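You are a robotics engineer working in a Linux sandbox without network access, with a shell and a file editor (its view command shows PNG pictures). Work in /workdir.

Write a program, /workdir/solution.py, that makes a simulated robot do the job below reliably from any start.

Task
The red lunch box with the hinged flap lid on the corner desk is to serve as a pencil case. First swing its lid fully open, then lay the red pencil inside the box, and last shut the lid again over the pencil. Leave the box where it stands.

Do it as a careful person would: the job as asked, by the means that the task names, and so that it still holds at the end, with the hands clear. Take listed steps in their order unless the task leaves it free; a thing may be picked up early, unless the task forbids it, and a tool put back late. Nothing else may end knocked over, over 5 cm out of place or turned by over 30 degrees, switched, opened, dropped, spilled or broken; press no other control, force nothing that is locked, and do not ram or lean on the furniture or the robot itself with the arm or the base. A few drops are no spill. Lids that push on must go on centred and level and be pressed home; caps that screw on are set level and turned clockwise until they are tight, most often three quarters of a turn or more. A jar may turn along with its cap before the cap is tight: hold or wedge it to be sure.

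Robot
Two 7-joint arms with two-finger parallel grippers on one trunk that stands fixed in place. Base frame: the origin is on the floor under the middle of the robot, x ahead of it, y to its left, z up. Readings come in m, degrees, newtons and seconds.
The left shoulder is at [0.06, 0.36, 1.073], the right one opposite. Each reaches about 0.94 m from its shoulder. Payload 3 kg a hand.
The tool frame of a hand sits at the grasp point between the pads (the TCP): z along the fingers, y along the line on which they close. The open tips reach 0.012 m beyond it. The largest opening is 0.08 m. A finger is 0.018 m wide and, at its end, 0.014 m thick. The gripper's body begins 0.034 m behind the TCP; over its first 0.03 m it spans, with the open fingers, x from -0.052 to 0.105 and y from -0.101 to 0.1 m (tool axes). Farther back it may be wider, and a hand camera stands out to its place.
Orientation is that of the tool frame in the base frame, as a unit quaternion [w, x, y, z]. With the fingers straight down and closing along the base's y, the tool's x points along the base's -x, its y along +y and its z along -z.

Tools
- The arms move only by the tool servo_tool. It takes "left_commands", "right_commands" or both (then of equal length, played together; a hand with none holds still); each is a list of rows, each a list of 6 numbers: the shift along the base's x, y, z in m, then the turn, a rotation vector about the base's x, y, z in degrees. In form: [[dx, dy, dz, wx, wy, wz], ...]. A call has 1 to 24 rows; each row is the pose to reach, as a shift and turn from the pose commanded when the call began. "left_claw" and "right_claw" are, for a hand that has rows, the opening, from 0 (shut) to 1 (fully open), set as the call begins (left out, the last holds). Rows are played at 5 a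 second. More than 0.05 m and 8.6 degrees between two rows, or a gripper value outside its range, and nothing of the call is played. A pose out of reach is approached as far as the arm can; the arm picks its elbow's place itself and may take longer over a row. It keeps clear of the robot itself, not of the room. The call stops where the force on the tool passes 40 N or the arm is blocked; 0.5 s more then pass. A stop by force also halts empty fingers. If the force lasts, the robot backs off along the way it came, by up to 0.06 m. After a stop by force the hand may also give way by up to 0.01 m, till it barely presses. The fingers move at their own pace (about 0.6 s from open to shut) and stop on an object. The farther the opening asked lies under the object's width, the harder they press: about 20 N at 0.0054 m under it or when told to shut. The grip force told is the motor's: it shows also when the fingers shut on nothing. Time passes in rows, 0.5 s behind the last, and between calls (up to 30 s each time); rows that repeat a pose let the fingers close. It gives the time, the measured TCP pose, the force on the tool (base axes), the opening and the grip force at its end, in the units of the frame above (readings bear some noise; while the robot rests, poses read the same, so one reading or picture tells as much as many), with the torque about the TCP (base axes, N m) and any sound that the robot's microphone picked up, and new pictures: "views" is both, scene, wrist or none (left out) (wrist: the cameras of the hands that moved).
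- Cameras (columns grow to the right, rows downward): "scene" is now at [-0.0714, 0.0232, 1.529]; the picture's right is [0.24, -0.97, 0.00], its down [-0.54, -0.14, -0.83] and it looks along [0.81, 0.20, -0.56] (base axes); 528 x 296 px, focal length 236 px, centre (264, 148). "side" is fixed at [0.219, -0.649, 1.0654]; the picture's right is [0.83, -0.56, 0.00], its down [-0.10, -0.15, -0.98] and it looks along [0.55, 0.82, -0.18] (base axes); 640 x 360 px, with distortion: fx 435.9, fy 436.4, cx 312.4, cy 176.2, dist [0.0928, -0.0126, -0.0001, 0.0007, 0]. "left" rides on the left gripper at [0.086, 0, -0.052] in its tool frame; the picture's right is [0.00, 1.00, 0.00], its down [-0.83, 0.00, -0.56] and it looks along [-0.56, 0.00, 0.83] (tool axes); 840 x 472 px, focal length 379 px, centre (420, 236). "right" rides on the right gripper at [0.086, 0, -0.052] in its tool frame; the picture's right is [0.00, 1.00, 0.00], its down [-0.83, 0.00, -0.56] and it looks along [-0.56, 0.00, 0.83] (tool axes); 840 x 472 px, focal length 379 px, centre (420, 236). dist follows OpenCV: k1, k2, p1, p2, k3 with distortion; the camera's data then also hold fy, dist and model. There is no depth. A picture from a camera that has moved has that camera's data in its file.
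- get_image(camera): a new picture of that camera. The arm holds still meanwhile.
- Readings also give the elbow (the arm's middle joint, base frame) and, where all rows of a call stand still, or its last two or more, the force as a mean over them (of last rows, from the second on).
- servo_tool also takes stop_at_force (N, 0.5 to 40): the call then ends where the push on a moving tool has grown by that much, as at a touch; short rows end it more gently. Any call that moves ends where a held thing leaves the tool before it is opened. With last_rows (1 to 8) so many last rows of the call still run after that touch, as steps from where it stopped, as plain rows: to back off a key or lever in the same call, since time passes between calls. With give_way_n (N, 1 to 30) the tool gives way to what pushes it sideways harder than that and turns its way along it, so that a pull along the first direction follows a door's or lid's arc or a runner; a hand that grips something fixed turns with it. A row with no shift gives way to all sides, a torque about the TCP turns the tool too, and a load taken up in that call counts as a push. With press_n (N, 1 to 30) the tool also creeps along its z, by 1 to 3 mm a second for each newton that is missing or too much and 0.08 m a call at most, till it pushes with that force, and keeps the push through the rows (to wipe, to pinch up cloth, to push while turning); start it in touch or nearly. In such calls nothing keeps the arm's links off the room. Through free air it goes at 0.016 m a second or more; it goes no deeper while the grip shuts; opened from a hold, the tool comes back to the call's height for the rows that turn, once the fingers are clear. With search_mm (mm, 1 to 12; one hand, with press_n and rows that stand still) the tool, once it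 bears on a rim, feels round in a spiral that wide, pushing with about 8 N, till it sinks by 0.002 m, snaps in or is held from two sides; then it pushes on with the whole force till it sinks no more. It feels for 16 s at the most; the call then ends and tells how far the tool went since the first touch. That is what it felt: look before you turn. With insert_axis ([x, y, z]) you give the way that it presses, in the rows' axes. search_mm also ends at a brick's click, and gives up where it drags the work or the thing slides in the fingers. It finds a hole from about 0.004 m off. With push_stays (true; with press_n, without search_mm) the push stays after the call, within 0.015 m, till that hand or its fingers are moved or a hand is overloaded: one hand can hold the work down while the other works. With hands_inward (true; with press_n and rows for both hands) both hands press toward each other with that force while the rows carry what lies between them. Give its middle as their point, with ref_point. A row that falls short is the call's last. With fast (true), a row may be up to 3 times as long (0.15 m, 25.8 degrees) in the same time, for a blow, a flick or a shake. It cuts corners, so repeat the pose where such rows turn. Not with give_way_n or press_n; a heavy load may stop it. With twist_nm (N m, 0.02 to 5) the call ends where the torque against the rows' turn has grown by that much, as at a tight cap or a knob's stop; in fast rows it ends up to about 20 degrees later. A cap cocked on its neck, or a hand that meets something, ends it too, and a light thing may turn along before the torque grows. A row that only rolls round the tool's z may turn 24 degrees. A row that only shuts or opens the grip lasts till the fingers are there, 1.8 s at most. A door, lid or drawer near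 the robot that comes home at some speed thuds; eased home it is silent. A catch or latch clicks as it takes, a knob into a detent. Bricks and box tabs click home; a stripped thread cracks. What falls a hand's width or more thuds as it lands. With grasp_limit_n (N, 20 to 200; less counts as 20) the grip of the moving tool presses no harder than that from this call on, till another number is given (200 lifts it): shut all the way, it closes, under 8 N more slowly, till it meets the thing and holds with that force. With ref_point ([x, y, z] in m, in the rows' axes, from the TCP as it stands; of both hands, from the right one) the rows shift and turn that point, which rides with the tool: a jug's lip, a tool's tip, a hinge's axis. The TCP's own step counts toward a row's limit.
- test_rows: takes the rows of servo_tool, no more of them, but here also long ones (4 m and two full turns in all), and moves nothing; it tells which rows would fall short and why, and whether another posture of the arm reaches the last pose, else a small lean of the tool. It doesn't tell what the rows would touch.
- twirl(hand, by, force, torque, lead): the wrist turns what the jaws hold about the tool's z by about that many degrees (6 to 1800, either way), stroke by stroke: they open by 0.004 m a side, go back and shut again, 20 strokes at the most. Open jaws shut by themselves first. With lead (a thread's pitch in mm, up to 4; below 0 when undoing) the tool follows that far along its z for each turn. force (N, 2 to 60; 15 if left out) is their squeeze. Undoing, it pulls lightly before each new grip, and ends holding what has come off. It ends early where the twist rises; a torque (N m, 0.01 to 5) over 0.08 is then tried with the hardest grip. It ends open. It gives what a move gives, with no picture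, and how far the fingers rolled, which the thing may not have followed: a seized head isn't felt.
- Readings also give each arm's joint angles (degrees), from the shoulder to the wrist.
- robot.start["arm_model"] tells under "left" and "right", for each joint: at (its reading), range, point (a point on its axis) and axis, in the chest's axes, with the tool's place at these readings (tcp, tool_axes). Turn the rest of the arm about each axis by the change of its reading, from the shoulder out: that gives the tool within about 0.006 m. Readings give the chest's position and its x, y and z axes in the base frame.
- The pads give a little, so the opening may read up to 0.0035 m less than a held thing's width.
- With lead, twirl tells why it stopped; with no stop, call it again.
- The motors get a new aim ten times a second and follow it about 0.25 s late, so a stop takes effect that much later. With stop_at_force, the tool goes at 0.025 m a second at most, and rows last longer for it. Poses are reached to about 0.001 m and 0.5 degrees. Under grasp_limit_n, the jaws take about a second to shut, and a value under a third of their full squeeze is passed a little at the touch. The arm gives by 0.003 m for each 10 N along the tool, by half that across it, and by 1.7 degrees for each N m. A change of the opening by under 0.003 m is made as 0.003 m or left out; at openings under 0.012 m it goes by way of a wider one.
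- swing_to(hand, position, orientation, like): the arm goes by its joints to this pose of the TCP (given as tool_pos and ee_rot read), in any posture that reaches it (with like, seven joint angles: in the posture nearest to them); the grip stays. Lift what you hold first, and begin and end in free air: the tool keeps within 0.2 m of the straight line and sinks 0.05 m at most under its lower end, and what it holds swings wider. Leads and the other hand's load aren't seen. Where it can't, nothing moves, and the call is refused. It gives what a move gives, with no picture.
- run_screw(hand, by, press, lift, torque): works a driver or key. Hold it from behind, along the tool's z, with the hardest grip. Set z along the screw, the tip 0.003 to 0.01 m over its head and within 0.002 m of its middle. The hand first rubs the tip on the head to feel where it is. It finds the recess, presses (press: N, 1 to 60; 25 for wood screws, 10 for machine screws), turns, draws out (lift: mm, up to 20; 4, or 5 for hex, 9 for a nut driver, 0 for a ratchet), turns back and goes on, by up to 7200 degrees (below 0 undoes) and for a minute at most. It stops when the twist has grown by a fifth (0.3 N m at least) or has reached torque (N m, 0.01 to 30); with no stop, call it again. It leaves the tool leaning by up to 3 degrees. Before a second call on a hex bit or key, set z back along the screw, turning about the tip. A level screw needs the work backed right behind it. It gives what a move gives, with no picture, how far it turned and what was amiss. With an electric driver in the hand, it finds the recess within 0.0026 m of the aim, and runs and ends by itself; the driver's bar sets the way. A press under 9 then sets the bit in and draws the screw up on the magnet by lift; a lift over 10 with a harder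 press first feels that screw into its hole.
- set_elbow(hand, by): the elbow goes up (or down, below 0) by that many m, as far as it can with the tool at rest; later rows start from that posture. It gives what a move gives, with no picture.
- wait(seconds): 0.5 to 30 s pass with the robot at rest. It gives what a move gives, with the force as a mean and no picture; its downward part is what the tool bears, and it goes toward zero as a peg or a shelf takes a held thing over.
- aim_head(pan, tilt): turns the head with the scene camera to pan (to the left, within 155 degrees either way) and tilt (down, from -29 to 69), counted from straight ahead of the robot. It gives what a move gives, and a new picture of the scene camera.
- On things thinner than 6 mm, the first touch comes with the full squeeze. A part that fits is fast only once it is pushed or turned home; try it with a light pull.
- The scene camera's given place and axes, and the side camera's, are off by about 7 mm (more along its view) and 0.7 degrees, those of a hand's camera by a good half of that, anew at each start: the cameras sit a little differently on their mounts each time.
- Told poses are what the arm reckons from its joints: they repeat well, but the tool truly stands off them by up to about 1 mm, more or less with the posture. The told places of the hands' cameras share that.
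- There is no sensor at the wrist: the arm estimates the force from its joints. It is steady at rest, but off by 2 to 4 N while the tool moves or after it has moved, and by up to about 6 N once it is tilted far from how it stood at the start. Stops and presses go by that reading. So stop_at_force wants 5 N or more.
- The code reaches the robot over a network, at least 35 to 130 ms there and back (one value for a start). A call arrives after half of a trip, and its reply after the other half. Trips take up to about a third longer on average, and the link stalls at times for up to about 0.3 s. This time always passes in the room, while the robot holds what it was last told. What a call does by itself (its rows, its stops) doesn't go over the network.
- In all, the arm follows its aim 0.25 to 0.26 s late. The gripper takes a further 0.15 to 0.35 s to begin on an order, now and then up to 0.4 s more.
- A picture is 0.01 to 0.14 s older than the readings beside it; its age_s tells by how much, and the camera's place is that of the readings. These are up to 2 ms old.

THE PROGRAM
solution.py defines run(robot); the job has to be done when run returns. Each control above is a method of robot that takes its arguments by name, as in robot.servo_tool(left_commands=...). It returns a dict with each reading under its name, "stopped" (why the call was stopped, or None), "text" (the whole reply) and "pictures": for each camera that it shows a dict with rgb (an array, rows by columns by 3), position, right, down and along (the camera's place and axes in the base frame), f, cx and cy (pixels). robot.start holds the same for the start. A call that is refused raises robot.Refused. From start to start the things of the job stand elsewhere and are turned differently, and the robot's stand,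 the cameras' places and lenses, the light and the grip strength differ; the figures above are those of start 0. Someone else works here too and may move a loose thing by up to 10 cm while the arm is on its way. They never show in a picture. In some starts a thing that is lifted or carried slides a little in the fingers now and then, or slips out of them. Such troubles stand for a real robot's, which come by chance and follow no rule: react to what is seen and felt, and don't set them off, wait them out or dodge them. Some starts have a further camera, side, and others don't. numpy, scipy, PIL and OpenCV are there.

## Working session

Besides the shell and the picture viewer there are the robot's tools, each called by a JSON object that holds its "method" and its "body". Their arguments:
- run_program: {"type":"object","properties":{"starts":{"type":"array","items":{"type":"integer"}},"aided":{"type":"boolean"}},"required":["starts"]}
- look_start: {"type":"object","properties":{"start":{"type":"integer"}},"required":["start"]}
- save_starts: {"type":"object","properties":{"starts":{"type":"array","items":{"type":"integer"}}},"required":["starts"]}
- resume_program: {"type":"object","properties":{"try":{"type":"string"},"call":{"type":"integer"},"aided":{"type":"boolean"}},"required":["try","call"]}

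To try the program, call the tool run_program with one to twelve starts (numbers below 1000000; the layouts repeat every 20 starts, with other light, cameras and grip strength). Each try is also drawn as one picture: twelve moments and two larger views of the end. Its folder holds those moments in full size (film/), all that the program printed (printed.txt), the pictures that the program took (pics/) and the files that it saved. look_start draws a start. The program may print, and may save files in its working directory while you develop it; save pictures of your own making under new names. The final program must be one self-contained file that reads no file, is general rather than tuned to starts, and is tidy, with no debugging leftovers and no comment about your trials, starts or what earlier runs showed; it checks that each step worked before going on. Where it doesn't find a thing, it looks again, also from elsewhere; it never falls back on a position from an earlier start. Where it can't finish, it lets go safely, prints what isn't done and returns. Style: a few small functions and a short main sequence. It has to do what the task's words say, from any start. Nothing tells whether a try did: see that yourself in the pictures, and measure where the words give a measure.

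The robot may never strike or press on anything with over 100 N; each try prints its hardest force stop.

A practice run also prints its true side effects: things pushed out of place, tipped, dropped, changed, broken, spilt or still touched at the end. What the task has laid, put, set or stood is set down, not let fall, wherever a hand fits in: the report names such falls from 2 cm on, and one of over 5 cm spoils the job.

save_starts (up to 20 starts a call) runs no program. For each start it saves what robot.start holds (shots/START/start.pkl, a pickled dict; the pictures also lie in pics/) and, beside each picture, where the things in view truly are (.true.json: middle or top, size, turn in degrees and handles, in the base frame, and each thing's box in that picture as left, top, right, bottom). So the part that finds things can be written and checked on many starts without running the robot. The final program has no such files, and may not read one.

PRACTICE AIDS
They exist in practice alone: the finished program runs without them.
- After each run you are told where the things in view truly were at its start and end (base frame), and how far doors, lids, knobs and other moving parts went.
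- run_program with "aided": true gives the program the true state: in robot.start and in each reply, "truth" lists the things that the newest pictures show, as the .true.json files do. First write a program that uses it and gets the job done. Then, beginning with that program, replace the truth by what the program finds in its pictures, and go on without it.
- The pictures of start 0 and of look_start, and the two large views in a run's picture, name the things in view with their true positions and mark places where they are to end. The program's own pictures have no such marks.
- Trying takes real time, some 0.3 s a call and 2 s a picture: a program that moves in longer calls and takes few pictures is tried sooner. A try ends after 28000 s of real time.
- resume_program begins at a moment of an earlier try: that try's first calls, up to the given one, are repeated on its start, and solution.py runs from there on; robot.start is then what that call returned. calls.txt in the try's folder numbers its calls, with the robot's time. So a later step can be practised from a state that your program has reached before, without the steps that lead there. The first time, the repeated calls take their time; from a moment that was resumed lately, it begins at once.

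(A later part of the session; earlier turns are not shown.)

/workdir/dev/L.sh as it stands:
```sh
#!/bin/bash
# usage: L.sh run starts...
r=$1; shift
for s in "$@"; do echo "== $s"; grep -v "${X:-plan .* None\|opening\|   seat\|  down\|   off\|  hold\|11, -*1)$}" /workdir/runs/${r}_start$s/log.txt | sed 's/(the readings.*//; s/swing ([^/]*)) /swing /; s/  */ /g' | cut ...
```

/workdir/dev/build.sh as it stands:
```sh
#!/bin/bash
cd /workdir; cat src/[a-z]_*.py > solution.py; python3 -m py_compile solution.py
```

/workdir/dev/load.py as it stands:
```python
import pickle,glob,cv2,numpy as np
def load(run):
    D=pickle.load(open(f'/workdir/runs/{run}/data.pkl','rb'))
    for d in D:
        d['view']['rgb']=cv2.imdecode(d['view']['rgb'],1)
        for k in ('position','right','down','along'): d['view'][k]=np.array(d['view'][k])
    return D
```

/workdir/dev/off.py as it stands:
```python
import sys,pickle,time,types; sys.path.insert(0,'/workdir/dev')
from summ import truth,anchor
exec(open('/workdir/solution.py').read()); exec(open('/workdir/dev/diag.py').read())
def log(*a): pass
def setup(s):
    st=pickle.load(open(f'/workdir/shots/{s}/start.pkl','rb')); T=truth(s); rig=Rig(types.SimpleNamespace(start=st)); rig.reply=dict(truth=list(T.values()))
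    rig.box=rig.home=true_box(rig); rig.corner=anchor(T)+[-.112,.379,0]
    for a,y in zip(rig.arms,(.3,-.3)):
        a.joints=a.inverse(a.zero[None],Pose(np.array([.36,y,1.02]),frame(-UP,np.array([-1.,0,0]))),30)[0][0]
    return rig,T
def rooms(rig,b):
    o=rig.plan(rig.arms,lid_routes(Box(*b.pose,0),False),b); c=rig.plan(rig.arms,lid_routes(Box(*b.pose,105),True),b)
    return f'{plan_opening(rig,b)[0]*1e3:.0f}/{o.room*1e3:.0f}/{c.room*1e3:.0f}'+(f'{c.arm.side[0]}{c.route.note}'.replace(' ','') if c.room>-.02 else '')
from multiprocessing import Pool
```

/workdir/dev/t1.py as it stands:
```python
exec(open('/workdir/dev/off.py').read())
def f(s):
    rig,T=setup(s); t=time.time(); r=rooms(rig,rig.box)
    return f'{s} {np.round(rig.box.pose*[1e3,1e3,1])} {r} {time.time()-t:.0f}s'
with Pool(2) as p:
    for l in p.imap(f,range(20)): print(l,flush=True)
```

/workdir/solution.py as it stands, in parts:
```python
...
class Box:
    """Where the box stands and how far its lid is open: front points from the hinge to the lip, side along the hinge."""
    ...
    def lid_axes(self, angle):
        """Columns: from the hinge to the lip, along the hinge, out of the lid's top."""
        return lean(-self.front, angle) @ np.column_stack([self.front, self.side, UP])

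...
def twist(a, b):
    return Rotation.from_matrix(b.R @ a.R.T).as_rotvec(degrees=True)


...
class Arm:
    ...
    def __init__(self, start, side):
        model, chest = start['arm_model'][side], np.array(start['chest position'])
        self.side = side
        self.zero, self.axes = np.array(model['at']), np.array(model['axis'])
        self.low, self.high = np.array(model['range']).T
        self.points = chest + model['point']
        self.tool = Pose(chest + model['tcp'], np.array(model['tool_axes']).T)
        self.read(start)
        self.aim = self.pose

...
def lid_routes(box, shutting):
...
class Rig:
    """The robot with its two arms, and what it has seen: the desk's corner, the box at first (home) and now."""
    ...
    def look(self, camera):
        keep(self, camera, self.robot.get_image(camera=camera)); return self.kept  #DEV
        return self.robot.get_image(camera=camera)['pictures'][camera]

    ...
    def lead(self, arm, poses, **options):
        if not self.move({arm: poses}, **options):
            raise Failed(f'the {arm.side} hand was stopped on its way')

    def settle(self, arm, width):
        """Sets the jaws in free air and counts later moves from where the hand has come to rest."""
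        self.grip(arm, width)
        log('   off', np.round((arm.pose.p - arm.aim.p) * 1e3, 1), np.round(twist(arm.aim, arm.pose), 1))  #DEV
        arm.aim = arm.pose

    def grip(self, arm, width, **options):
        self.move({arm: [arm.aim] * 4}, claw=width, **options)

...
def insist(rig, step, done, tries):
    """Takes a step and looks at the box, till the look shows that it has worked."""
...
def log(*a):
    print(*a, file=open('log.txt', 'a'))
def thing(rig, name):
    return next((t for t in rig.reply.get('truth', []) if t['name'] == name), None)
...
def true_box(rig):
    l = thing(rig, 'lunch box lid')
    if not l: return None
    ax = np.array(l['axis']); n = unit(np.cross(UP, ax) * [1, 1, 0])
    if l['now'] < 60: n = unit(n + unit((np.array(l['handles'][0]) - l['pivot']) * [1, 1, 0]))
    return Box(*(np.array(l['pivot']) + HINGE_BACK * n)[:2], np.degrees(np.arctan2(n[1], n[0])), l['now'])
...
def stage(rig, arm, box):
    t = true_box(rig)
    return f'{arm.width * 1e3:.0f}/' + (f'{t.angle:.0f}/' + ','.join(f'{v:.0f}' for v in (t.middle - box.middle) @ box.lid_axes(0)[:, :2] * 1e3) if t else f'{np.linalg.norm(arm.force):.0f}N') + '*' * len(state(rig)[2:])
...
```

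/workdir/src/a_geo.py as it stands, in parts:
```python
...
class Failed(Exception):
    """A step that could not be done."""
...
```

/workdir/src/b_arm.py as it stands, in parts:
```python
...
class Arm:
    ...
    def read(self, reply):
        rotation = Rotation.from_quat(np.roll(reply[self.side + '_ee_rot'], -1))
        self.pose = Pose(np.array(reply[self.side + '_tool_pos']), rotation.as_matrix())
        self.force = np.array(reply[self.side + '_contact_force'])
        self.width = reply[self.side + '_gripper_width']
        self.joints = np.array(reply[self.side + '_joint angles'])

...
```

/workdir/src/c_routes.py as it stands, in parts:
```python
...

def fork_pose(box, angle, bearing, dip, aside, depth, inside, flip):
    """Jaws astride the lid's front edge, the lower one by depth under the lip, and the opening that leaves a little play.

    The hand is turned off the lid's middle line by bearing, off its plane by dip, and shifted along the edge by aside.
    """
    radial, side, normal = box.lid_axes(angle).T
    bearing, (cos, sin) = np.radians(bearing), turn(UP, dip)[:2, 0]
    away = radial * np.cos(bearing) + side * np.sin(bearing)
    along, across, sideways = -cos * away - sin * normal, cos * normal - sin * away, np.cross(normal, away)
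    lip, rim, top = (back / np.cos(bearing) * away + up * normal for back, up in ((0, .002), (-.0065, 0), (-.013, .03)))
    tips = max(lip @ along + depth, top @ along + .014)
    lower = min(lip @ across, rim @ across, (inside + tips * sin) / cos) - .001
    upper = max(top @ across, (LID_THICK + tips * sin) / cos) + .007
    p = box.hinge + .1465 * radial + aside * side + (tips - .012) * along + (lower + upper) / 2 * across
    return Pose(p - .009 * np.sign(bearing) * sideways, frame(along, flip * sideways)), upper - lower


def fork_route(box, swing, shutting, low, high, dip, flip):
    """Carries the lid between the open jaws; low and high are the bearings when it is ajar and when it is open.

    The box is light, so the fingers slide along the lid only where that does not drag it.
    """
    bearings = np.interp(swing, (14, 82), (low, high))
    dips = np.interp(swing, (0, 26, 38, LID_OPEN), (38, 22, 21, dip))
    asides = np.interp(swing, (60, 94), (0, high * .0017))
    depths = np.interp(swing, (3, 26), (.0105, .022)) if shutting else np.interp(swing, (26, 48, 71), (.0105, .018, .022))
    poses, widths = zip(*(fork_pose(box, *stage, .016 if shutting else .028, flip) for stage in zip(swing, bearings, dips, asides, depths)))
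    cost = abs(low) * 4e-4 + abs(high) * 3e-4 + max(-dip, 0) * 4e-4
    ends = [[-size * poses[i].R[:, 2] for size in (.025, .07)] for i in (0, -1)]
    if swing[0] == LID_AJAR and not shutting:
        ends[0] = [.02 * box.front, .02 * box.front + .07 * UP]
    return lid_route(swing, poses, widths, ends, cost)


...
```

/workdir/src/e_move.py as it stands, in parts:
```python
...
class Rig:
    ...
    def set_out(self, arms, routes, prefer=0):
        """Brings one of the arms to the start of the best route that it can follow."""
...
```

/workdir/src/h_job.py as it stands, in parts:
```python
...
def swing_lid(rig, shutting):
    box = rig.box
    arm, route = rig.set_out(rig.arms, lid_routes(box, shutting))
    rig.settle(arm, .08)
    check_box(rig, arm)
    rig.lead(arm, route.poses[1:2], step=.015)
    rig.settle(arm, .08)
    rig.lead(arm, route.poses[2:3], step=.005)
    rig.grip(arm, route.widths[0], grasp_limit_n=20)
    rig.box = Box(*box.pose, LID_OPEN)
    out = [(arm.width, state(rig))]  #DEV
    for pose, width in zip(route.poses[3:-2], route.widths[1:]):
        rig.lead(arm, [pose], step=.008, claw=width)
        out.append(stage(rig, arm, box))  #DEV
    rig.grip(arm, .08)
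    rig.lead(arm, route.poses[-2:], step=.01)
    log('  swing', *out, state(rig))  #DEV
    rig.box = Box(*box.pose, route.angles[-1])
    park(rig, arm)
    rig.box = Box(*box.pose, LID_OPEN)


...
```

{"method": "run_program", "body": {"starts": [2004,104,124], "aided": true}}

```text
start 2004: the program ran to its end; ended at 377 s after 212 calls; force stops 1, the hardest at 40 N; side effects: lunch box was pushed out of place; lunch box lid is still touched; picture: runs/080_start2004/film.png
truly, at the start (base frame, m): lunch box lid middle [0.786, -0.193, 0.797], turned to -0.0 degrees (shut 0.0, open 105.0); pencil middle [0.761, 0.075, 0.734], turned 92.0 degrees
truly, at the end (base frame, m): lunch box lid middle [0.665, -0.289, 0.991], turned to 105.0 degrees (shut 0.0, open 105.0); pencil middle [0.59, -0.36, 0.827], turned 144.0 degrees; lunch box top [0.611, -0.315, 0.849], turned -41.0 degrees; lunch box middle [0.608, -0.322, 0.865], turned -41.0 degrees; timing sketch middle [0.768, -0.172, 0.73], its own corners [[0.754, -0.325, 0.73], [0.901, -0.25, 0.73], [0.782, -0.018, 0.73], [0.635, -0.094, 0.731]], 100% lying open; fleece wrap middle [0.87, -0.562, 0.79], its own corners [[1.167, -0.641, 0.765], [0.685, -0.287, 0.658], [0.789, -0.548, 0.42], [1.068, -0.683, 0.594]], 17% lying open; pen middle [0.971, -0.3, 0.734], turned 0.0 degrees
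truly, parts that move: lunch box lid turns from 0 (shut) to 105 (open) degrees: -0 at the start, -0 to 105 on the way, 105 at the end; office chair seat turns from 0 (shut) to 360 (open) degrees: -0 at the start, -0 to -0 on the way, -0 at the end; silver first monitor turns from 0 (shut) to 25 (open) degrees: 0 at the start, 0 to 0 on the way, 0 at the end
Not done: shutting the lid, leaving the box in its place (the box is not seen clearly).

start 104: the program ran to its end; ended at 356 s after 208 calls; force stops 0; side effects: none; picture: runs/080_start104/film.png
truly, at the start (base frame, m): lunch box lid middle [0.786, -0.193, 0.797], turned to -0.0 degrees (shut 0.0, open 105.0); pencil middle [0.761, 0.075, 0.734], turned 92.0 degrees; lunch box middle [0.789, -0.192, 0.752], turned -77.0 degrees; timing sketch middle [0.762, -0.168, 0.73], its own corners [[0.741, -0.321, 0.73], [0.891, -0.252, 0.73], [0.782, -0.016, 0.73], [0.633, -0.084, 0.731]], 100% lying open; circuit sketch middle [0.707, 0.064, 0.73], its own corners [[0.599, 0.082, 0.73], [0.681, -0.042, 0.73], [0.814, 0.046, 0.73], [0.733, 0.17, 0.731]], 100% lying open
truly, at the end (base frame, m): lunch box lid middle [0.786, -0.192, 0.797], turned to -0.0 degrees (shut 0.0, open 105.0); pencil middle [0.759, -0.204, 0.738], turned 106.0 degrees; lunch box top [0.789, -0.191, 0.734], turned -77.0 degrees
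truly, parts that move: lunch box lid turns from 0 (shut) to 105 (open) degrees: -0 at the start, -0 to 105 on the way, -0 at the end; silver first monitor turns from 0 (shut) to 25 (open) degrees: 0 at the start, 0 to 0 on the way, 0 at the end; office chair seat turns from 0 (shut) to 360 (open) degrees: -0 at the start, -0 to -0 on the way, -0 at the end

start 124: the program ran to its end; ended at 395 s after 227 calls; force stops 3, the hardest at 40 N; side effects: none; picture: runs/080_start124/film.png
truly, at the start (base frame, m): lunch box lid middle [0.786, -0.193, 0.797], turned to -0.0 degrees (shut 0.0, open 105.0); pencil middle [0.761, 0.075, 0.734], turned 92.0 degrees; circuit sketch middle [0.707, 0.064, 0.73], its own corners [[0.599, 0.082, 0.73], [0.681, -0.042, 0.73], [0.814, 0.046, 0.73], [0.733, 0.17, 0.731]], 100% lying open; memory card box middle [0.819, 0.231, 0.741], turned 20.0 degrees; coaster middle [0.819, 0.231, 0.732], turned 0.0 degrees; lunch box middle [0.789, -0.192, 0.752], turned -77.0 degrees; timing sketch middle [0.762, -0.168, 0.73], its own corners [[0.741, -0.321, 0.73], [0.891, -0.252, 0.73], [0.782, -0.016, 0.73], [0.633, -0.084, 0.731]], 100% lying open; fleece wrap middle [0.87, -0.561, 0.79], its own corners [[1.167, -0.641, 0.765], [0.685, -0.287, 0.658], [0.789, -0.547, 0.42], [1.068, -0.683, 0.594]], 17% lying open
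truly, at the end (base frame, m): lunch box lid middle [0.786, -0.193, 0.797], turned to -0.0 degrees (shut 0.0, open 105.0); pencil middle [0.754, -0.198, 0.738], turned 109.0 degrees; lunch box top [0.788, -0.193, 0.734], turned -77.0 degrees
truly, parts that move: lunch box lid turns from 0 (shut) to 105 (open) degrees: -0 at the start, -0 to 105 on the way, -0 at the end; office chair seat turns from 0 (shut) to 360 (open) degrees: -0 at the start, -0 to -0 on the way, -0 at the end; silver first monitor turns from 0 (shut) to 25 (open) degrees: 0 at the start, 0 to 0 on the way, 0 at the end
```

```bash
cd /workdir; X=zzz N=200 W=230 dev/L.sh 080 2004 | grep -v "   off\|opening\|plan [a-z]* 0.0[23][0-9]* 0.0[0-9]*$" | tail -32;  for s in 104 124; do grep -B5 "  swing" runs/080_start$s/log.txt | grep -v "  off" | tail -4 | sed 's/  */ /g' | cut -c1-230; done
```

```text
 plan right 0.001 0.0066
 off [-0.1 0.1 0.1] [ 0. -0. 0.2]
 pencil [0.764 0.079 0.734] [-6. -5. 0.] ([0.761, 0.075, 0.734], 92.0, 0)
 ground -0.2 [ 0.2 -0.2 6.6]
 clear 1.5 [0.7 0. 1.1]
 hold 0.0069 [ 0.7 -1.5 1.7] ([0.758, 0.075, 0.734], 92.0, 5)
 hold 0.0069 [ 1.5 -0.3 -0.7] ([0.753, -0.204, 0.842], 101.0, 5)
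 hold 0.0069 [ 2.7 1.1 -0.6] ([0.753, -0.203, 0.748], 101.0, 5)
 down 0.0069 [ 1.7 -1.2 0.5] ([0.753, -0.204, 0.738], 101.0, 5) ((105.0, [0.851, -0.185, 0.775]), (-78.0, ''))
 survey [0.09 0.87 0.87] [ 781.3 -199.2 191.4 104.8] [ 0.2 -0. -0.1 -0.2]
 plan right 0.03 0
 here -0.047
 room 0.021 [ 0.035 -2.051]
 plan right 0.006 0.009
 slide [ 755. -200. 191.] [ 3.2 -0.2 5. ] 0.7484 ((105.0, [0.826, -0.186, 0.775]), (-79.0, ''))
 survey [0.09 0.86 0.86] [ 755.7 -199.9 191.3 104.8] [ 0.7 -0.4 -0.2 -0.2]
 plan right 0.03 0
 here 0.024
 off [0. 0.1 0. ] [0. 0. 0.]
 check [-1. 11. 14.]
 off [ 0.1 -0.1 0.1] [-0.1 -0.1 0.1]
 swing 32/97/1,0 36/87/2,0 36/75/3,0 40/59/10,0 43/49/12,-1 47/37/13,-2 47/25/13,-1 50/14/16,-0 50/3/19,-1 ((17.2, [0.713, -0.152, 0.78]), (-53.0, ''))
 plan right 0.03 0
 survey [0.05 0.01 0.02] [779.3 -47.7 262. 40.7] [-327.6 -63.8 34.5 -64.3]
 survey [0.02 0.02 0.02] [ 674.2 -163.3 253.2 87.8] [-180.5 -62.7 24.5 -17.2]
 plan right 0.03 0
 plan left -0.034 0.0136
 plan left -0.048 0.0172
 plan left -0.079 0.0122
 plan left -0.107 0.0072
 plan left 0.026 0
 survey [0.01 0.02 0.02] [ 712.2 -200.9 266.2 116.9] [-176.9 -8.5 36.7 11.9]
 here -0.003
 plan right -0.003 0.0273
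 check [-2. 0. 1.]
 swing (0.0328, ((105.0, [0.849, -0.184, 0.775]), (-82.0, ''))) 33/100/5,-2 36/88/7,-3 36/75/7,-3 40/62/7,-2 43/50/7,-2 47/38/7,-2 47/27/7,-2 50/15/6,-1 48/6/6,-2 ((2.6, [0.842, -0.181, 0.775]), (-81.0, ''))
 here 0.013
 plan right 0.013 0.0174
 check [-1. 0. 1.]
 swing (0.032, ((105.0, [0.847, -0.199, 0.775]), (-88.0, ''))) 32/99/3,0 36/87/4,-0 36/75/4,-1 40/61/4,-1 43/49/4,-1 47/38/4,-0 47/26/4,-1 50/14/4,1 49/5/4,0 ((2.6, [0.846, -0.199, 0.775]), (-87.0, ''))
```

View /workdir/runs/080_start2004/film.png

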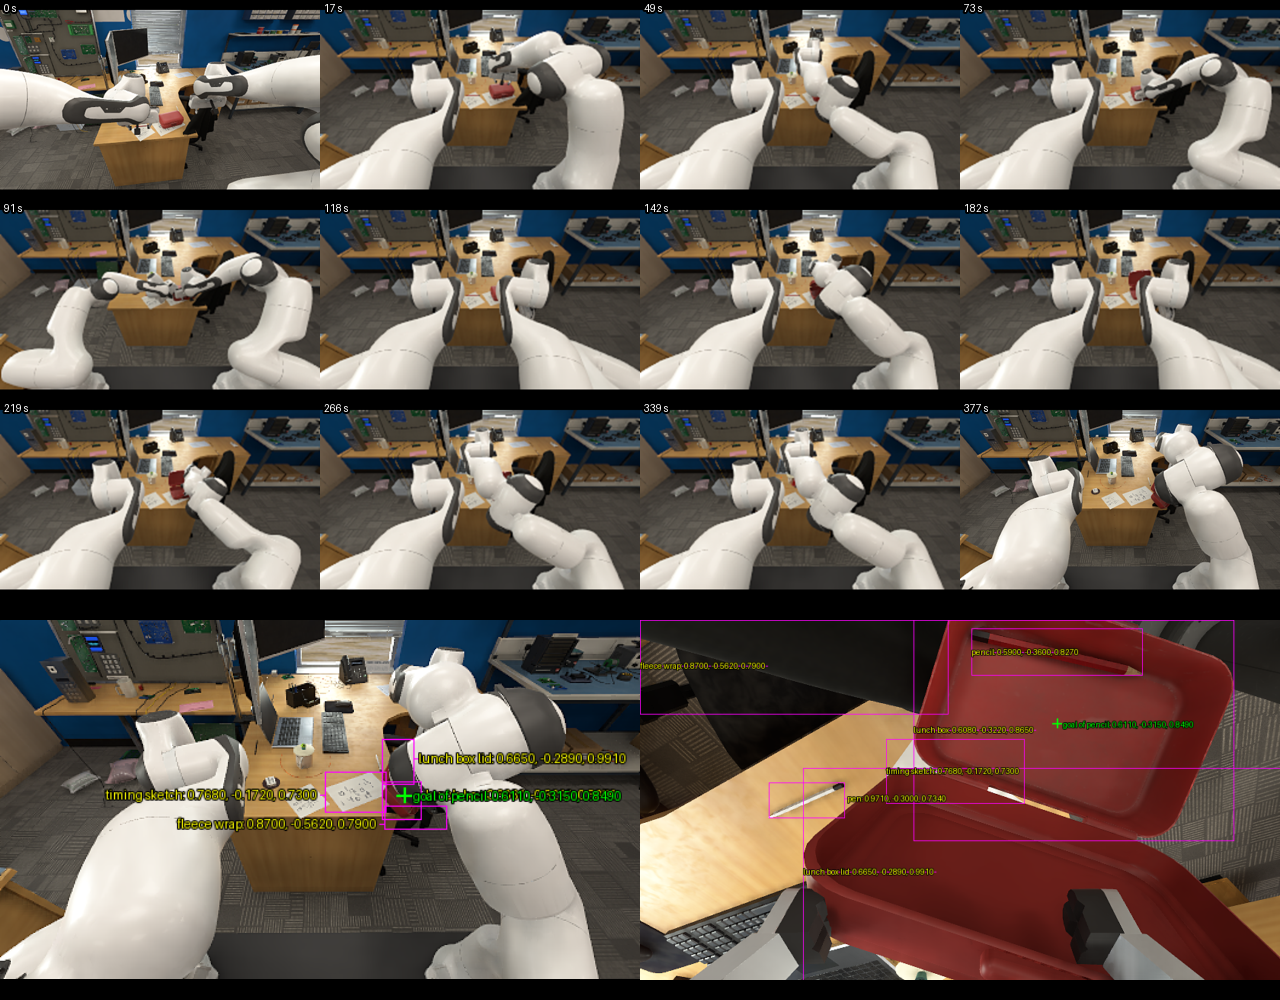

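```bash
cd /workdir; sed -n '150,180p' runs/080_start2004/calls.txt | tr '\n' '|'; ls runs/080_start2004/pics | grep -c side; cat runs/080_start2004/pics/000_side.json | head -30 | tr -d ' \n'; echo; head -3 runs/080_start2004/log.txt; grep -h "  swing" runs/07[6-9]*/log.txt runs/080*/log.txt | sed 's/swing ([^/]*)) /swing /; s/  */ /g' | grep -v " 70/" | awk '{print}' | grep "swing [0-9]*/\(9\|10\)[0-9]/" | cut -c1-140
```

```text
150 274.6 s test_rows|151 274.7 s get_image|152 280.5 s swing_to|153 280.5 s test_rows|154 287.4 s swing_to|155 287.5 s test_rows|156 288.9 s servo_tool|157 288.9 s get_image|158 290.1 s servo_tool|159 291.5 s servo_tool|160 293.2 s servo_tool|161 297.3 s servo_tool|162 298.6 s servo_tool|163 300.0 s servo_tool|164 301.4 s servo_tool|165 302.8 s servo_tool|166 304.1 s servo_tool|167 305.5 s servo_tool|168 307.3 s servo_tool|169 308.6 s servo_tool|170 310.0 s servo_tool|171 311.8 s servo_tool|172 314.0 s servo_tool|173 317.1 s swing_to|174 317.1 s test_rows|175 322.3 s swing_to|176 322.4 s test_rows|177 322.4 s get_image|178 324.9 s swing_to|179 325.0 s test_rows|180 325.1 s get_image|2
{"position":[0.5768,0.6701,1.1319],"right":[-0.9991,-0.0426,0.0],"down":[-0.0125,0.2929,-0.9561],"along":[0.0407,-0.9552,-0.2932],"f":398.6,"cx":312.4,"cy":176.2,"fy":399.1,"dist":[0.0928,-0.0126,-0.0001,0.0007,0],"model":"radial","age_s":0.032}
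  plan left 0.03 0.0126
corner [0.591 0.437 0.73 ] [0.60300026 0.44330498 0.73      ]
  plan left 0.03 0
 swing 36/97/1,-1 39/86/2,-2 39/74/2,-2 42/60/2,-2 45/48/1,-2 45/37/1,-2 48/25/1,-2 48/14/-1,-2 51/3/-1,-2 ((2.6, [0.754, -0.063, 0.775]), (
 swing 40/97/0,1 40/86/1,1 43/75/1,1 43/59/1,1 46/47/0,0 46/36/0,1 46/25/-1,1 49/13/-1,0 49/3/-2,0 ((2.6, [0.684, -0.043, 0.775]), (-8.0, ''
 swing 38/96/-2,1 38/85/-1,0 38/73/-1,0 41/59/-1,0 44/48/-2,1 47/36/-3,1 47/25/-3,1 50/13/-4,2 50/3/-4,1 ((2.6, [0.814, -0.084, 0.775]), (-1
 swing 38/98/2,0 38/86/2,0 38/74/2,0 41/60/2,0 44/48/2,0 47/36/2,0 47/25/2,0 50/13/1,0 50/3/0,0 ((2.6, [0.748, -0.067, 0.775]), (2.0, ''))
 swing 36/96/-1,-2 39/85/-1,-2 39/73/-1,-2 42/59/-1,-2 42/48/-1,-2 46/36/-1,-2 46/24/-2,-2 49/13/-2,-4 49/3/-2,-4 ((2.6, [0.88, -0.029, 0.77
 swing 38/97/0,0 38/86/0,0 38/74/1,1 41/59/1,1 44/48/-1,0 47/36/-1,-0 47/24/-2,-0 50/13/-2,-1 50/3/-3,-1 ((2.6, [0.776, -0.032, 0.775]), (-1
 swing 36/97/1,1 39/86/1,1 39/74/1,1 42/59/1,1 42/48/1,1 46/36/0,3 46/25/-1,2 49/13/-1,3 49/3/-2,2 ((2.6, [0.722, -0.133, 0.775]), (-102.0, 
 swing 38/97/-0,0 38/85/0,-0 38/73/-0,0 41/59/-0,1 44/48/0,-0 47/35/-2,0 47/24/-2,1 50/12/-4,1 50/3/-5,1 ((2.6, [0.756, -0.097, 0.775]), (-1
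 swing 40/97/2,2 40/86/2,1 43/74/2,1 43/60/2,1 46/48/2,2 46/36/1,1 46/25/-1,1 49/13/-1,0 49/3/-1,1 ((2.6, [0.785, -0.084, 0.775]), (-12.0, '
 swing 36/96/-0,-0 39/86/-0,0 39/73/0,-1 42/59/0,-0 45/47/0,-0 45/36/-1,-0 48/24/-1,-0 48/13/-1,-0 51/3/-1,-0 ((2.6, [0.678, -0.103, 0.775])
 swing 36/97/1,-2 36/86/1,-2 39/74/1,-2 39/60/1,-2 43/48/1,-2 47/36/1,-2 47/25/0,-1 50/14/0,0 50/3/-0,0 ((2.6, [0.755, -0.033, 0.775]), (-15
 swing 36/98/1,-1 36/86/2,-0 39/75/2,-1 39/60/2,-0 43/48/2,-1 46/36/-0,0 46/25/-1,1 49/13/-1,1 49/3/-1,0 ((2.6, [0.776, -0.106, 0.775]), (-9
 swing 33/100/5,-2 36/88/7,-3 36/75/7,-3 40/62/7,-2 43/50/7,-2 47/38/7,-2 47/27/7,-2 50/15/6,-1 48/6/6,-2 ((2.6, [0.842, -0.181, 0.775]), (-
 swing 32/99/3,0 36/87/4,-0 36/75/4,-1 40/61/4,-1 43/49/4,-1 47/38/4,-0 47/26/4,-1 50/14/4,1 49/5/4,0 ((2.6, [0.846, -0.199, 0.775]), (-87.0
 swing 32/97/1,0 36/87/2,0 36/75/3,0 40/59/10,0 43/49/12,-1 47/37/13,-2 47/25/13,-1 50/14/16,-0 50/3/19,-1 ((17.2, [0.713, -0.152, 0.78]), (
```

```bash
cd /workdir; python3 - <<'E'
import pickle
st=pickle.load(open('shots/4/start.pkl','rb'))
open('dev/model.py','w').write('MODEL = '+repr(st['arm_model'])+'\n')
E
cat > dev/res1.py <<'E'
def resumed(robot, pose, angle, corner):
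    r = robot.wait(seconds=.5); robot.start = dict(r, arm_model=MODEL)
    rig = Rig(robot); rig.box = Box(*pose, angle); rig.home = Box(*pose, 0); rig.corner = np.array(corner); return rig
def snap(rig, arm, box, tag):
    rig.look('side'); rig.look(arm.side); t = true_box(rig); b = thing(rig, 'lunch box'); l = thing(rig, 'lunch box lid')
    log(tag, stage(rig, arm, box), 'pivot', l and l['pivot'], 'tilt', b and b.get('tilt'), 'F', arm.force, 'tcp', np.round((arm.pose.p - box.hinge) @ box.lid_axes(0) * 1e3, 1))
def run(robot):
    rig = resumed(robot, (.7557, -.1999, 191.3), 104.8, (.603, .443, .73)); box = rig.box; arm = rig.arms[1]
    routes = lid_routes(box, True)
    near = [r for r in routes if np.linalg.norm(r.poses[0].p - arm.pose.p) < .003 and np.linalg.norm(twist(r.poses[0], arm.pose)) < 2]
    route = min(near, key=lambda r: r.cost); log(len(near), route.cost, np.round(route.widths, 4), np.round(arm.pose.R, 2))
    rig.lead(arm, route.poses[1:2], step=.015)
    rig.settle(arm, .08)
    rig.lead(arm, route.poses[2:3], step=.005)
    rig.grip(arm, route.widths[0], grasp_limit_n=20); snap(rig, arm, box, 0)
    for i, (pose, width) in enumerate(zip(route.poses[3:-2], route.widths[1:])):
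        rig.lead(arm, [pose], step=.008, claw=width); snap(rig, arm, box, i + 1)
    rig.grip(arm, .08); snap(rig, arm, box, 'open')
    rig.lead(arm, route.poses[-2:-1], step=.01); snap(rig, arm, box, 'out')
E
cat src/[a-z]_*.py dev/model.py dev/res1.py > solution.py
```

```text
(no output)
```

{"method": "resume_program", "body": {"try": "080_start2004", "call": 157, "aided": true}}

```text
start 2004: the program ran to its end; ended at 316 s after 40 calls; force stops 1, the hardest at 40 N; side effects: lunch box was pushed out of place; lunch box lid is still touched; picture: runs/081_start2004/film.png
truly, at the start (base frame, m): lunch box lid middle [0.786, -0.193, 0.797], turned to -0.0 degrees (shut 0.0, open 105.0); pencil middle [0.761, 0.075, 0.734], turned 92.0 degrees
truly, at the end (base frame, m): lunch box lid middle [0.707, -0.208, 0.803], turned to 4.6 degrees (shut 0.0, open 105.0); pencil middle [0.676, -0.214, 0.738], turned 100.0 degrees; lunch box top [0.708, -0.208, 0.734], turned -78.0 degrees; lunch box middle [0.708, -0.208, 0.752], turned -78.0 degrees; timing sketch middle [0.749, -0.169, 0.73], its own corners [[0.746, -0.323, 0.73], [0.887, -0.238, 0.73], [0.753, -0.015, 0.73], [0.611, -0.1, 0.731]], 100% lying open; circuit sketch middle [0.707, 0.064, 0.73], its own corners [[0.6, 0.082, 0.73], [0.681, -0.041, 0.73], [0.815, 0.046, 0.73], [0.734, 0.17, 0.73]], 100% lying open; pen middle [0.971, -0.3, 0.734], turned 0.0 degrees; fleece wrap middle [0.869, -0.562, 0.79], its own corners [[1.167, -0.641, 0.765], [0.685, -0.287, 0.658], [0.79, -0.547, 0.42], [1.068, -0.683, 0.594]], 17% lying open; test wire middle [0.934, 0.084, 0.731]; mug middle [0.947, 0.082, 0.773], turned 170.0 degrees; mug cover middle [0.965, 0.079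, 0.834], turned 0.0 degrees
truly, parts that move: lunch box lid turns from 0 (shut) to 105 (open) degrees: -0 at the start, -0 to 105 on the way, 4.6 at the end; office chair seat turns from 0 (shut) to 360 (open) degrees: -0 at the start, -0 to -0 on the way, -0 at the end; silver first monitor turns from 0 (shut) to 25 (open) degrees: 0 at the start, 0 to 0 on the way, 0 at the end
```

```bash
cd /workdir; cat runs/081_start2004/log.txt | sed 's/  */ /g'; cat > dev/t5.py <<'E'
exec(open('/workdir/dev/load.py').read()); import sys
D=load(sys.argv[1]); S=[d for d in D if d['cam']=='side']; W=[d for d in D if d['cam']!='side']
def proj(v,p):
    l=(np.array(p)-v['position'])@np.column_stack([v['right'],v['down'],v['along']]); return (l[:2]/l[2]*v['f']+[v['cx'],v['cy']]).astype(int)
u,v=proj(S[0]['view'],[.73,-.2,.84]); idx=[int(i) for i in sys.argv[2:]]
rows=[np.hstack([cv2.resize(S[i]['view']['rgb'][v-65:v+65,u-65:u+65],(300,300),interpolation=cv2.INTER_CUBIC) for i in idx]),np.hstack([cv2.resize(W[i]['view']['rgb'][150:,240:600],(300,268)) for i in idx])]
cv2.imwrite('/workdir/dev/m.jpg',np.vstack(rows)[...,::-1])
E
python3 dev/t5.py 081_start2004 0 3 5 9 10 11
```

```text
3 0.012 [0.0322 0.0336 0.0358 0.0375 0.0396 0.0424 0.0465 0.0472 0.0491 0.0505] [[ 0.2 -0.95 0.25]
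 [-0.98 -0.19 0.05]
 [ 0. -0.25 -0.97]]
 off [ 0.5 -0.1 0.1] [ 0.3 -0.3 0.1]
0 32/105/0,0 pivot [0.825, -0.186, 0.775] tilt None F [ 0.9 1.1 -2.1] tcp [-55.3 0.4 116.6]
1 32/98/3,-1 pivot [0.822, -0.187, 0.775] tilt None F [1.3 1.9 2.8] tcp [-30.1 0.1 127. ]
2 36/87/5,0 pivot [0.821, -0.188, 0.775] tilt None F [1. 1.2 2.1] tcp [ -1.6 -0.1 130.5]
3 39/76/5,-0 pivot [0.82, -0.187, 0.775] tilt None F [0.9 1.6 1.7] tcp [ 25.5 -0.7 130. ]
4 39/61/7,0 pivot [0.819, -0.188, 0.775] tilt None F [ 0.7 -0.2 0.7] tcp [ 51.6 -0.4 123.5]
5 43/50/10,-0 pivot [0.816, -0.188, 0.775] tilt None F [ 2.2 0.7 -0.2] tcp [ 74.3 -0.2 111.1]
6 46/37/11,-0 pivot [0.815, -0.188, 0.775] tilt None F [0.6 0.2 0.9] tcp [92.4 0.2 92.9]
7 46/25/11,-0 pivot [0.815, -0.188, 0.775] tilt None F [-1.4 1.1 1.2] tcp [108.5 0.3 72.7]
8 50/14/16,-0 pivot [0.81, -0.189, 0.775] tilt None F [ 0.6 -0.4 2.3] tcp [122.5 0.1 52.3]
9 50/3/20,-1 pivot [0.806, -0.189, 0.775] tilt None F [ 2. -0.3 -0.1] tcp [132.3 -0.3 28.9]
open 78/3/36,-1 pivot [0.79, -0.192, 0.808] tilt None F [-1.6 1.3 12.9] tcp [132.6 0.6 33.7]
out 80/5/49,-2 pivot [0.777, -0.193, 0.775] tilt None F [ 0.4 -1.6 1.3] tcp [151.3 -0.2 43.5]
```

View /workdir/dev/m.jpg

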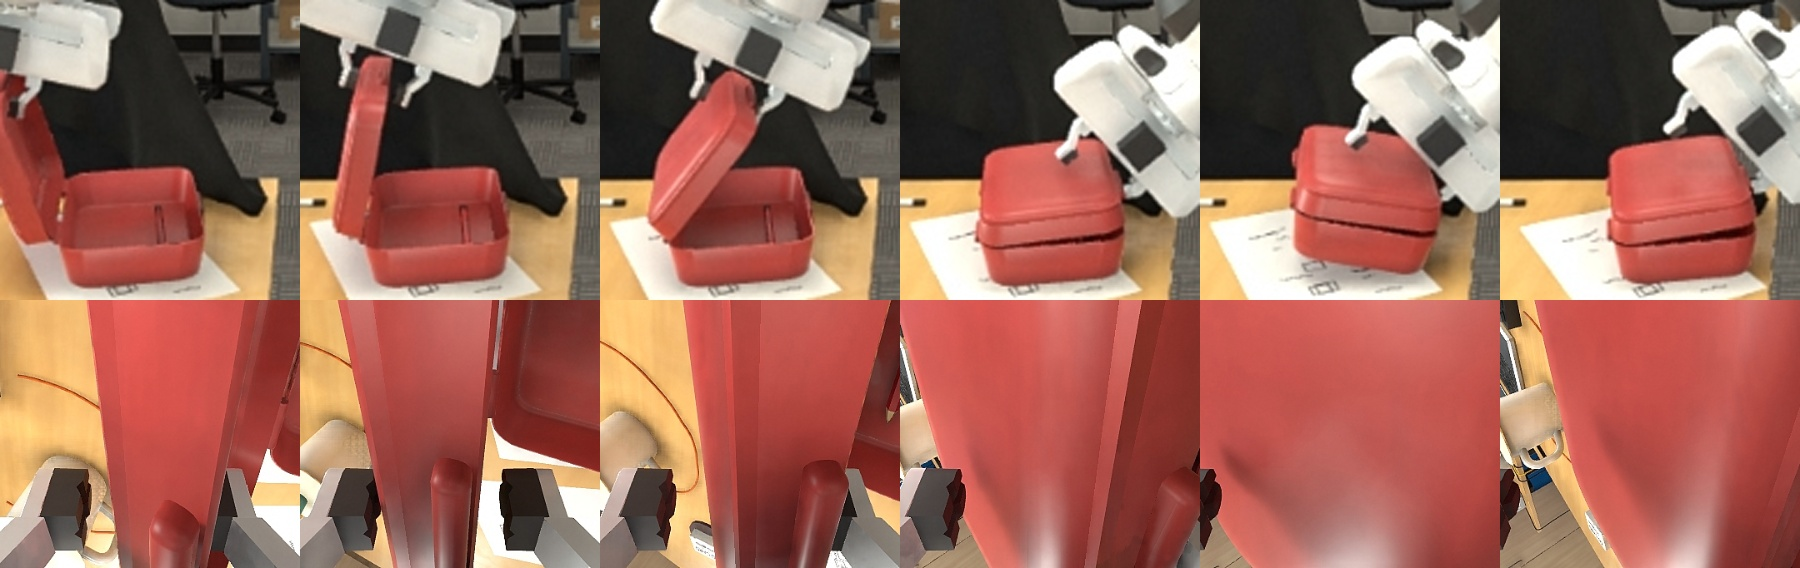

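```bash
cd /workdir; cp -r src dev/old/src_080; python3 - <<'E'
def sub(p,*pairs):
    s=open(p).read()
    for a,b in pairs:
        assert a in s,(p,a)
        s=s.replace(a,b)
    open(p,'w').write(s)
sub('src/c_routes.py',
 ("def fork_pose(box, angle, bearing, dip, aside, depth, inside, flip):","def fork_pose(box, angle, bearing, dip, aside, depth, overlap, inside, flip):"),
 ('''"""Jaws astride the lid's front edge, the lower one by depth under the lip, and the opening that leaves a little play.

    The hand is turned off the lid's middle line by bearing, off its plane by dip, and shifted along the edge by aside.
''','''"""Jaws astride the lid's front edge, and the opening that leaves a little play.

    The hand is turned off the lid's middle line by bearing, off its plane by dip, and shifted along the edge by aside.
    The tips reach at least depth under the lip and overlap over the top; the lower one stands at most inside in the hollow.
'''),
 ("top @ along + .014)","top @ along + overlap)"),
 ('''    The box is light, so the fingers slide along the lid only where that does not drag it.
''','''    The box is light, so the fingers slide along the lid only where that does not drag it. A lid that sinks onto the
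    lower finger has to land on the pad, for its rim would hook behind it.
'''),
 ('''    depths = np.interp(swing, (3, 26), (.0105, .022)) if shutting else np.interp(swing, (26, 48, 71), (.0105, .018, .022))
    poses, widths = zip(*(fork_pose(box, *stage, .016 if shutting else .028, flip) for stage in zip(swing, bearings, dips, asides, depths)))
''','''    depths = np.interp(swing, (3, 26), (.0105, .016)) if shutting else np.interp(swing, (26, 48, 71), (.0105, .018, .022))
    overlaps = np.interp(swing, (75, 100), (.007 if shutting else .014, .014))
    stages = zip(swing, bearings, dips, asides, depths, overlaps)
    poses, widths = zip(*(fork_pose(box, *stage, .016 if shutting else .028, flip) for stage in stages))
'''))
sub('src/h_job.py',
 ('''    box = rig.box
    arm, route = rig.set_out(rig.arms, lid_routes(box, shutting))''','''    """Carries the lid to its end. If the jaws then cannot open freely, it is taken back up, where it leans off the finger."""
    box = rig.box
    arm, route = rig.set_out(rig.arms, lid_routes(box, shutting))'''),
 ('''    for pose, width in zip(route.poses[3:-2], route.widths[1:]):
        rig.lead(arm, [pose], step=.008, claw=width)
        out.append(stage(rig, arm, box))  #DEV
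    rig.grip(arm, .08)
''','''    stages = list(zip(route.poses[2:-2], route.widths))
    for pose, width in stages[1:]:
        rig.lead(arm, [pose], step=.008, claw=width)
        out.append(stage(rig, arm, box))  #DEV
    idle = arm.force
    rig.grip(arm, .08)
    log('  release', round(np.linalg.norm(arm.force - idle), 1), arm.width)  #DEV
    if shutting and np.linalg.norm(arm.force - idle) > 7:
        for pose, width in stages[-1:] * 2 + stages[::-1]:
            rig.lead(arm, [pose], step=.008, claw=width)
            log('   back', stage(rig, arm, box))  #DEV
        raise Failed('the lid has caught on a finger')
'''))
E
bash dev/build.sh; export OMP_NUM_THREADS=1; python3 dev/t1.py | cut -c1-60 2>&1 | tail -3; sed -i "s/{c.route.note}/{c.route.cost:.4f}/" dev/off.py;  python3 dev/t1.py
```

```text
0 [ 753. -148.  -87.] 12/7/10r0.0096 5s
1 [ 865. -103.  -96.] 12/17/17r0.0153 3s
2 [ 754. -108. -106.] 12/6/15r0.0102 5s
3 [766. -50.  31.] -1000/-197/-197 2s
4 [ 789. -192. -167.] 12/17/-70 3s
5 [658.  55.  90.] 12/22/19r-0.0145 5s
6 [ 638. -112.  166.] 12/27/27r0.0048 8s
7 [715. -88.  83.] 12/29/25r-0.0150 5s
8 [ 806. -137.  147.] 8/23/24r0.0174 6s
9 [699. -45. 136.] 12/27/27r0.0048 7s
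10 [ 763. -199.   45.] 2/14/1r-0.0145 2s
11 [ 677. -120.  -84.] 12/4/4r-0.0110 5s
12 [ 554. -214. -115.] 12/18/18r-0.0110 4s
13 [ 771. -159. -100.] 12/5/18r0.0054 4s
14 [715. -46.  61.] 4/14/26l0.0102 3s
15 [ 706. -142.   19.] 12/-224/-224 2s
16 [717.  37. 115.] 12/23/27l0.0142 4s
17 [838. -20.  91.] 7/12/3l0.0193 3s
18 [ 753. -213.   63.] -5/22/16r-0.0145 2s
19 [ 698. -105.  179.] 12/27/27r0.0088 6smultiprocessing.pool.RemoteTraceback: 
"""
Traceback (most recent call last):
  File "/workdir/dev/t1.py", line 3, in f
    rig,T=setup(s); t=time.time(); r=rooms(rig,rig.box)
                                     ~~~~~^^^^^^^^^^^^^
  File "<string>", line 13, in rooms
AttributeError: 'Route' object has no attribute 'note'
"""

The above exception was the direct cause of the following exception:

Traceback (most recent call last):
  File "/workdir/dev/t1.py", line 6, in <module>
    for l in p.imap(f,range(20)): print(l,flush=True)
             ~~~~~~^^^^^^^^^^^^^
AttributeError: 'Route' object has no attribute 'note'
```

```bash
cd /workdir; cat > dev/res2.py <<'E'
def resumed(robot, pose, angle, corner):
    r = robot.wait(seconds=.5); robot.start = dict(r, arm_model=MODEL)
    rig = Rig(robot); rig.box = Box(*pose, angle); rig.home = Box(*pose, 0); rig.corner = np.array(corner); return rig
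new_fork = fork_pose
def run(robot):
    global fork_pose
    rig = resumed(robot, (.7557, -.1999, 191.3), 104.8, (.603, .443, .73))
    def fork_pose(box, angle, bearing, dip, aside, depth, overlap, inside, flip):
        if not rig.setbacks: depth, overlap = np.interp(angle, (3, 26), (.0105, .022)), .014
        return new_fork(box, angle, bearing, dip, aside, depth, overlap, inside, flip)
    insist(rig, shut_lid, lid_is_shut, 5)
E
cat src/[a-z]_*.py dev/model.py dev/res2.py > solution.py
```

```text
(no output)
```

{"method": "resume_program", "body": {"try": "080_start2004", "call": 157, "aided": true}}

```text
start 2004: the program ran to its end; ended at 384 s after 60 calls; force stops 0; side effects: none; picture: runs/082_start2004/film.png
truly, at the start (base frame, m): lunch box lid middle [0.786, -0.193, 0.797], turned to -0.0 degrees (shut 0.0, open 105.0); pencil middle [0.761, 0.075, 0.734], turned 92.0 degrees
truly, at the end (base frame, m): lunch box lid middle [0.755, -0.2, 0.797], turned to -0.0 degrees (shut 0.0, open 105.0); pencil middle [0.722, -0.204, 0.738], turned 100.0 degrees; lunch box top [0.757, -0.2, 0.734], turned -79.0 degrees
truly, parts that move: lunch box lid turns from 0 (shut) to 105 (open) degrees: -0 at the start, -0 to 105 on the way, -0 at the end
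```

```bash
cd /workdir; grep -v "   off" runs/082_start2004/log.txt | sed 's/swing ([^/]*)) /swing /; s/  */ /g' | cut -c1-200
```

```text
 here 0.024
 plan right 0.024 0.012
 check [-1. 9. 12.]
 release 6.0 0.0799
 swing 33/98/2,0 36/86/2,0 36/74/3,0 40/60/4,1 43/49/4,1 47/37/4,1 47/26/2,0 50/14/2,0 50/4/2,0 ((2.6, [0.825, -0.187, 0.775]), (-79.0, ''))
 plan right 0.03 0
 plan right 0.03 0.005
 plan right 0.03 0.0
 plan right 0.03 0.0
 survey [0.97 0.53 0.53] [ 755.2 -200.7 190.9 3. ] [ 0.1 0.2 -0.1 0.4]
 plan right 0.03 0.0
 plan right 0.03 0.0
 plan right 0.03 0.0
 survey [0.95] [ 755.4 -200.5 190.9 2.9] [-0.1 0. -0. 0.3]
 plan right 0.03 0
 plan right 0.03 0.0048
 press 0.0 [ 2.4 0.9 10.5] 0.8187 ((-0.0, [0.829, -0.186, 0.776]), (-79.0, ''), 'heard: click')
 plan right 0.03 0.0
 plan right 0.03 0.0
 plan right 0.03 0.0
 survey [0.92] [ 757.2 -200.2 191. 0.5] [0.3 0.7 0.1 0.5]
 plan right 0.03 0
```

```bash
cd /workdir; sed -i "s/log('  release', round(np.linalg.norm(arm.force - idle), 1), arm.width)/log('  release', idle, arm.force, arm.width)/" src/h_job.py; sed -i 's/(.0105, .022)), .014/(.0105, .028)), .018/' dev/res2.py; cat src/[a-z]_*.py dev/model.py dev/res2.py > solution.py
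```

```text
(no output)
```

{"method": "resume_program", "body": {"try": "080_start2004", "call": 157, "aided": true}}

```text
start 2004: the program ran to its end; ended at 454 s after 104 calls; force stops 0; side effects: none; picture: runs/083_start2004/film.png
truly, at the start (base frame, m): lunch box lid middle [0.786, -0.193, 0.797], turned to -0.0 degrees (shut 0.0, open 105.0); pencil middle [0.761, 0.075, 0.734], turned 92.0 degrees
truly, at the end (base frame, m): lunch box lid middle [0.741, -0.202, 0.797], turned to -0.0 degrees (shut 0.0, open 105.0); pencil middle [0.69, -0.213, 0.738], turned 103.0 degrees; lunch box top [0.744, -0.201, 0.734], turned -78.0 degrees
truly, parts that move: lunch box lid turns from 0 (shut) to 105 (open) degrees: -0 at the start, -0 to 105 on the way, -0 at the end
Once more: the lid has caught on a finger.
```

```bash
cd /workdir; grep -v "   off\|plan right 0.03 " runs/083_start2004/log.txt | sed 's/swing ([^/]*)) /swing /; s/  */ /g' | cut -c1-200
```

```text
 here 0.02
 plan right 0.02 0.012
 check [-1. 11. 13.]
 release [1.2 0.4 3.8] [-1. -1.3 14.2] 0.0789
 back 51/3/23,-1
 back 51/3/23,-1
 back 51/3/23,-1
 back 51/13/22,-0
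 back 51/23/13,-0
 back 48/36/12,-0
 back 44/47/12,0
 back 40/59/12,-1
 back 37/70/12,1
 back 37/90/10,-2
 back 33/103/11,-1
 back 33/105/10,-2
FAILED the lid has caught on a finger
 survey [0.09 0.86 0.86] [ 745.5 -200.7 191.8 104.8] [ 0. 0.5 0.3 -0.2]
 here 0.024
 plan right 0.024 0.012
 check [-1. 10. 12.]
 release [-0.2 -0.2 4. ] [-0.1 0.3 2.1] 0.0799
 swing 33/99/3,1 36/87/5,0 39/76/5,0 39/61/5,0 42/49/5,-0 45/37/4,0 45/26/4,0 48/15/4,0 50/4/4,0 ((2.6, [0.811, -0.187, 0.775]), (-78.0, ''))
 survey [0.95 0.33 0.33] [ 741.6 -202. 192.1 3.2] [-0. 0.1 -0. 0.6]
 survey [0.92] [ 741.8 -202.2 192.2 3.3] [-0.1 0.3 0. 0.7]
 press 0.0 [ 2.5 1.9 17. ] 0.822 ((1.8, [0.814, -0.187, 0.775]), (-78.0, ''))
 press 0.003 [ 1.6 3.4 14.1] 0.8183 ((-0.0, [0.814, -0.187, 0.775]), (-78.0, ''), 'heard: click')
 survey [0.91] [ 744. -201.9 192.2 0.4] [-0.2 1. 0. 0.4]
```

```bash
cd /workdir; python3 - <<'E'
p='src/h_job.py'; s=open(p).read()
s=s.replace("np.linalg.norm(arm.force - idle) > 7:","arm.force[2] - idle[2] > 5.5:")
open(p,'w').write(s)
E
bash dev/build.sh; cat > dev/S.sh <<'E'
#!/bin/bash
# one line per event of interest
for d in /workdir/runs/$1_start*; do echo "== ${d##*start} $(grep -c survey $d/log.txt) surveys, catch tries $(grep -c '  seat' $d/log.txt), slides $(grep -c '  slide' $d/log.txt), presses $(grep -c 'press 0.0 ' $d/log.txt)"; grep "${P:-FAILED\|  swing\|release}" $d/log.txt | sed 's/swing ([^/]*)) /swing /; s/((.*//; s/  */ /g' | cut -c1-160 | paste -sd'|' | sed 's/| release/\n release/g'; done
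E
chmod +x dev/S.sh
```

```text
(no output)
```

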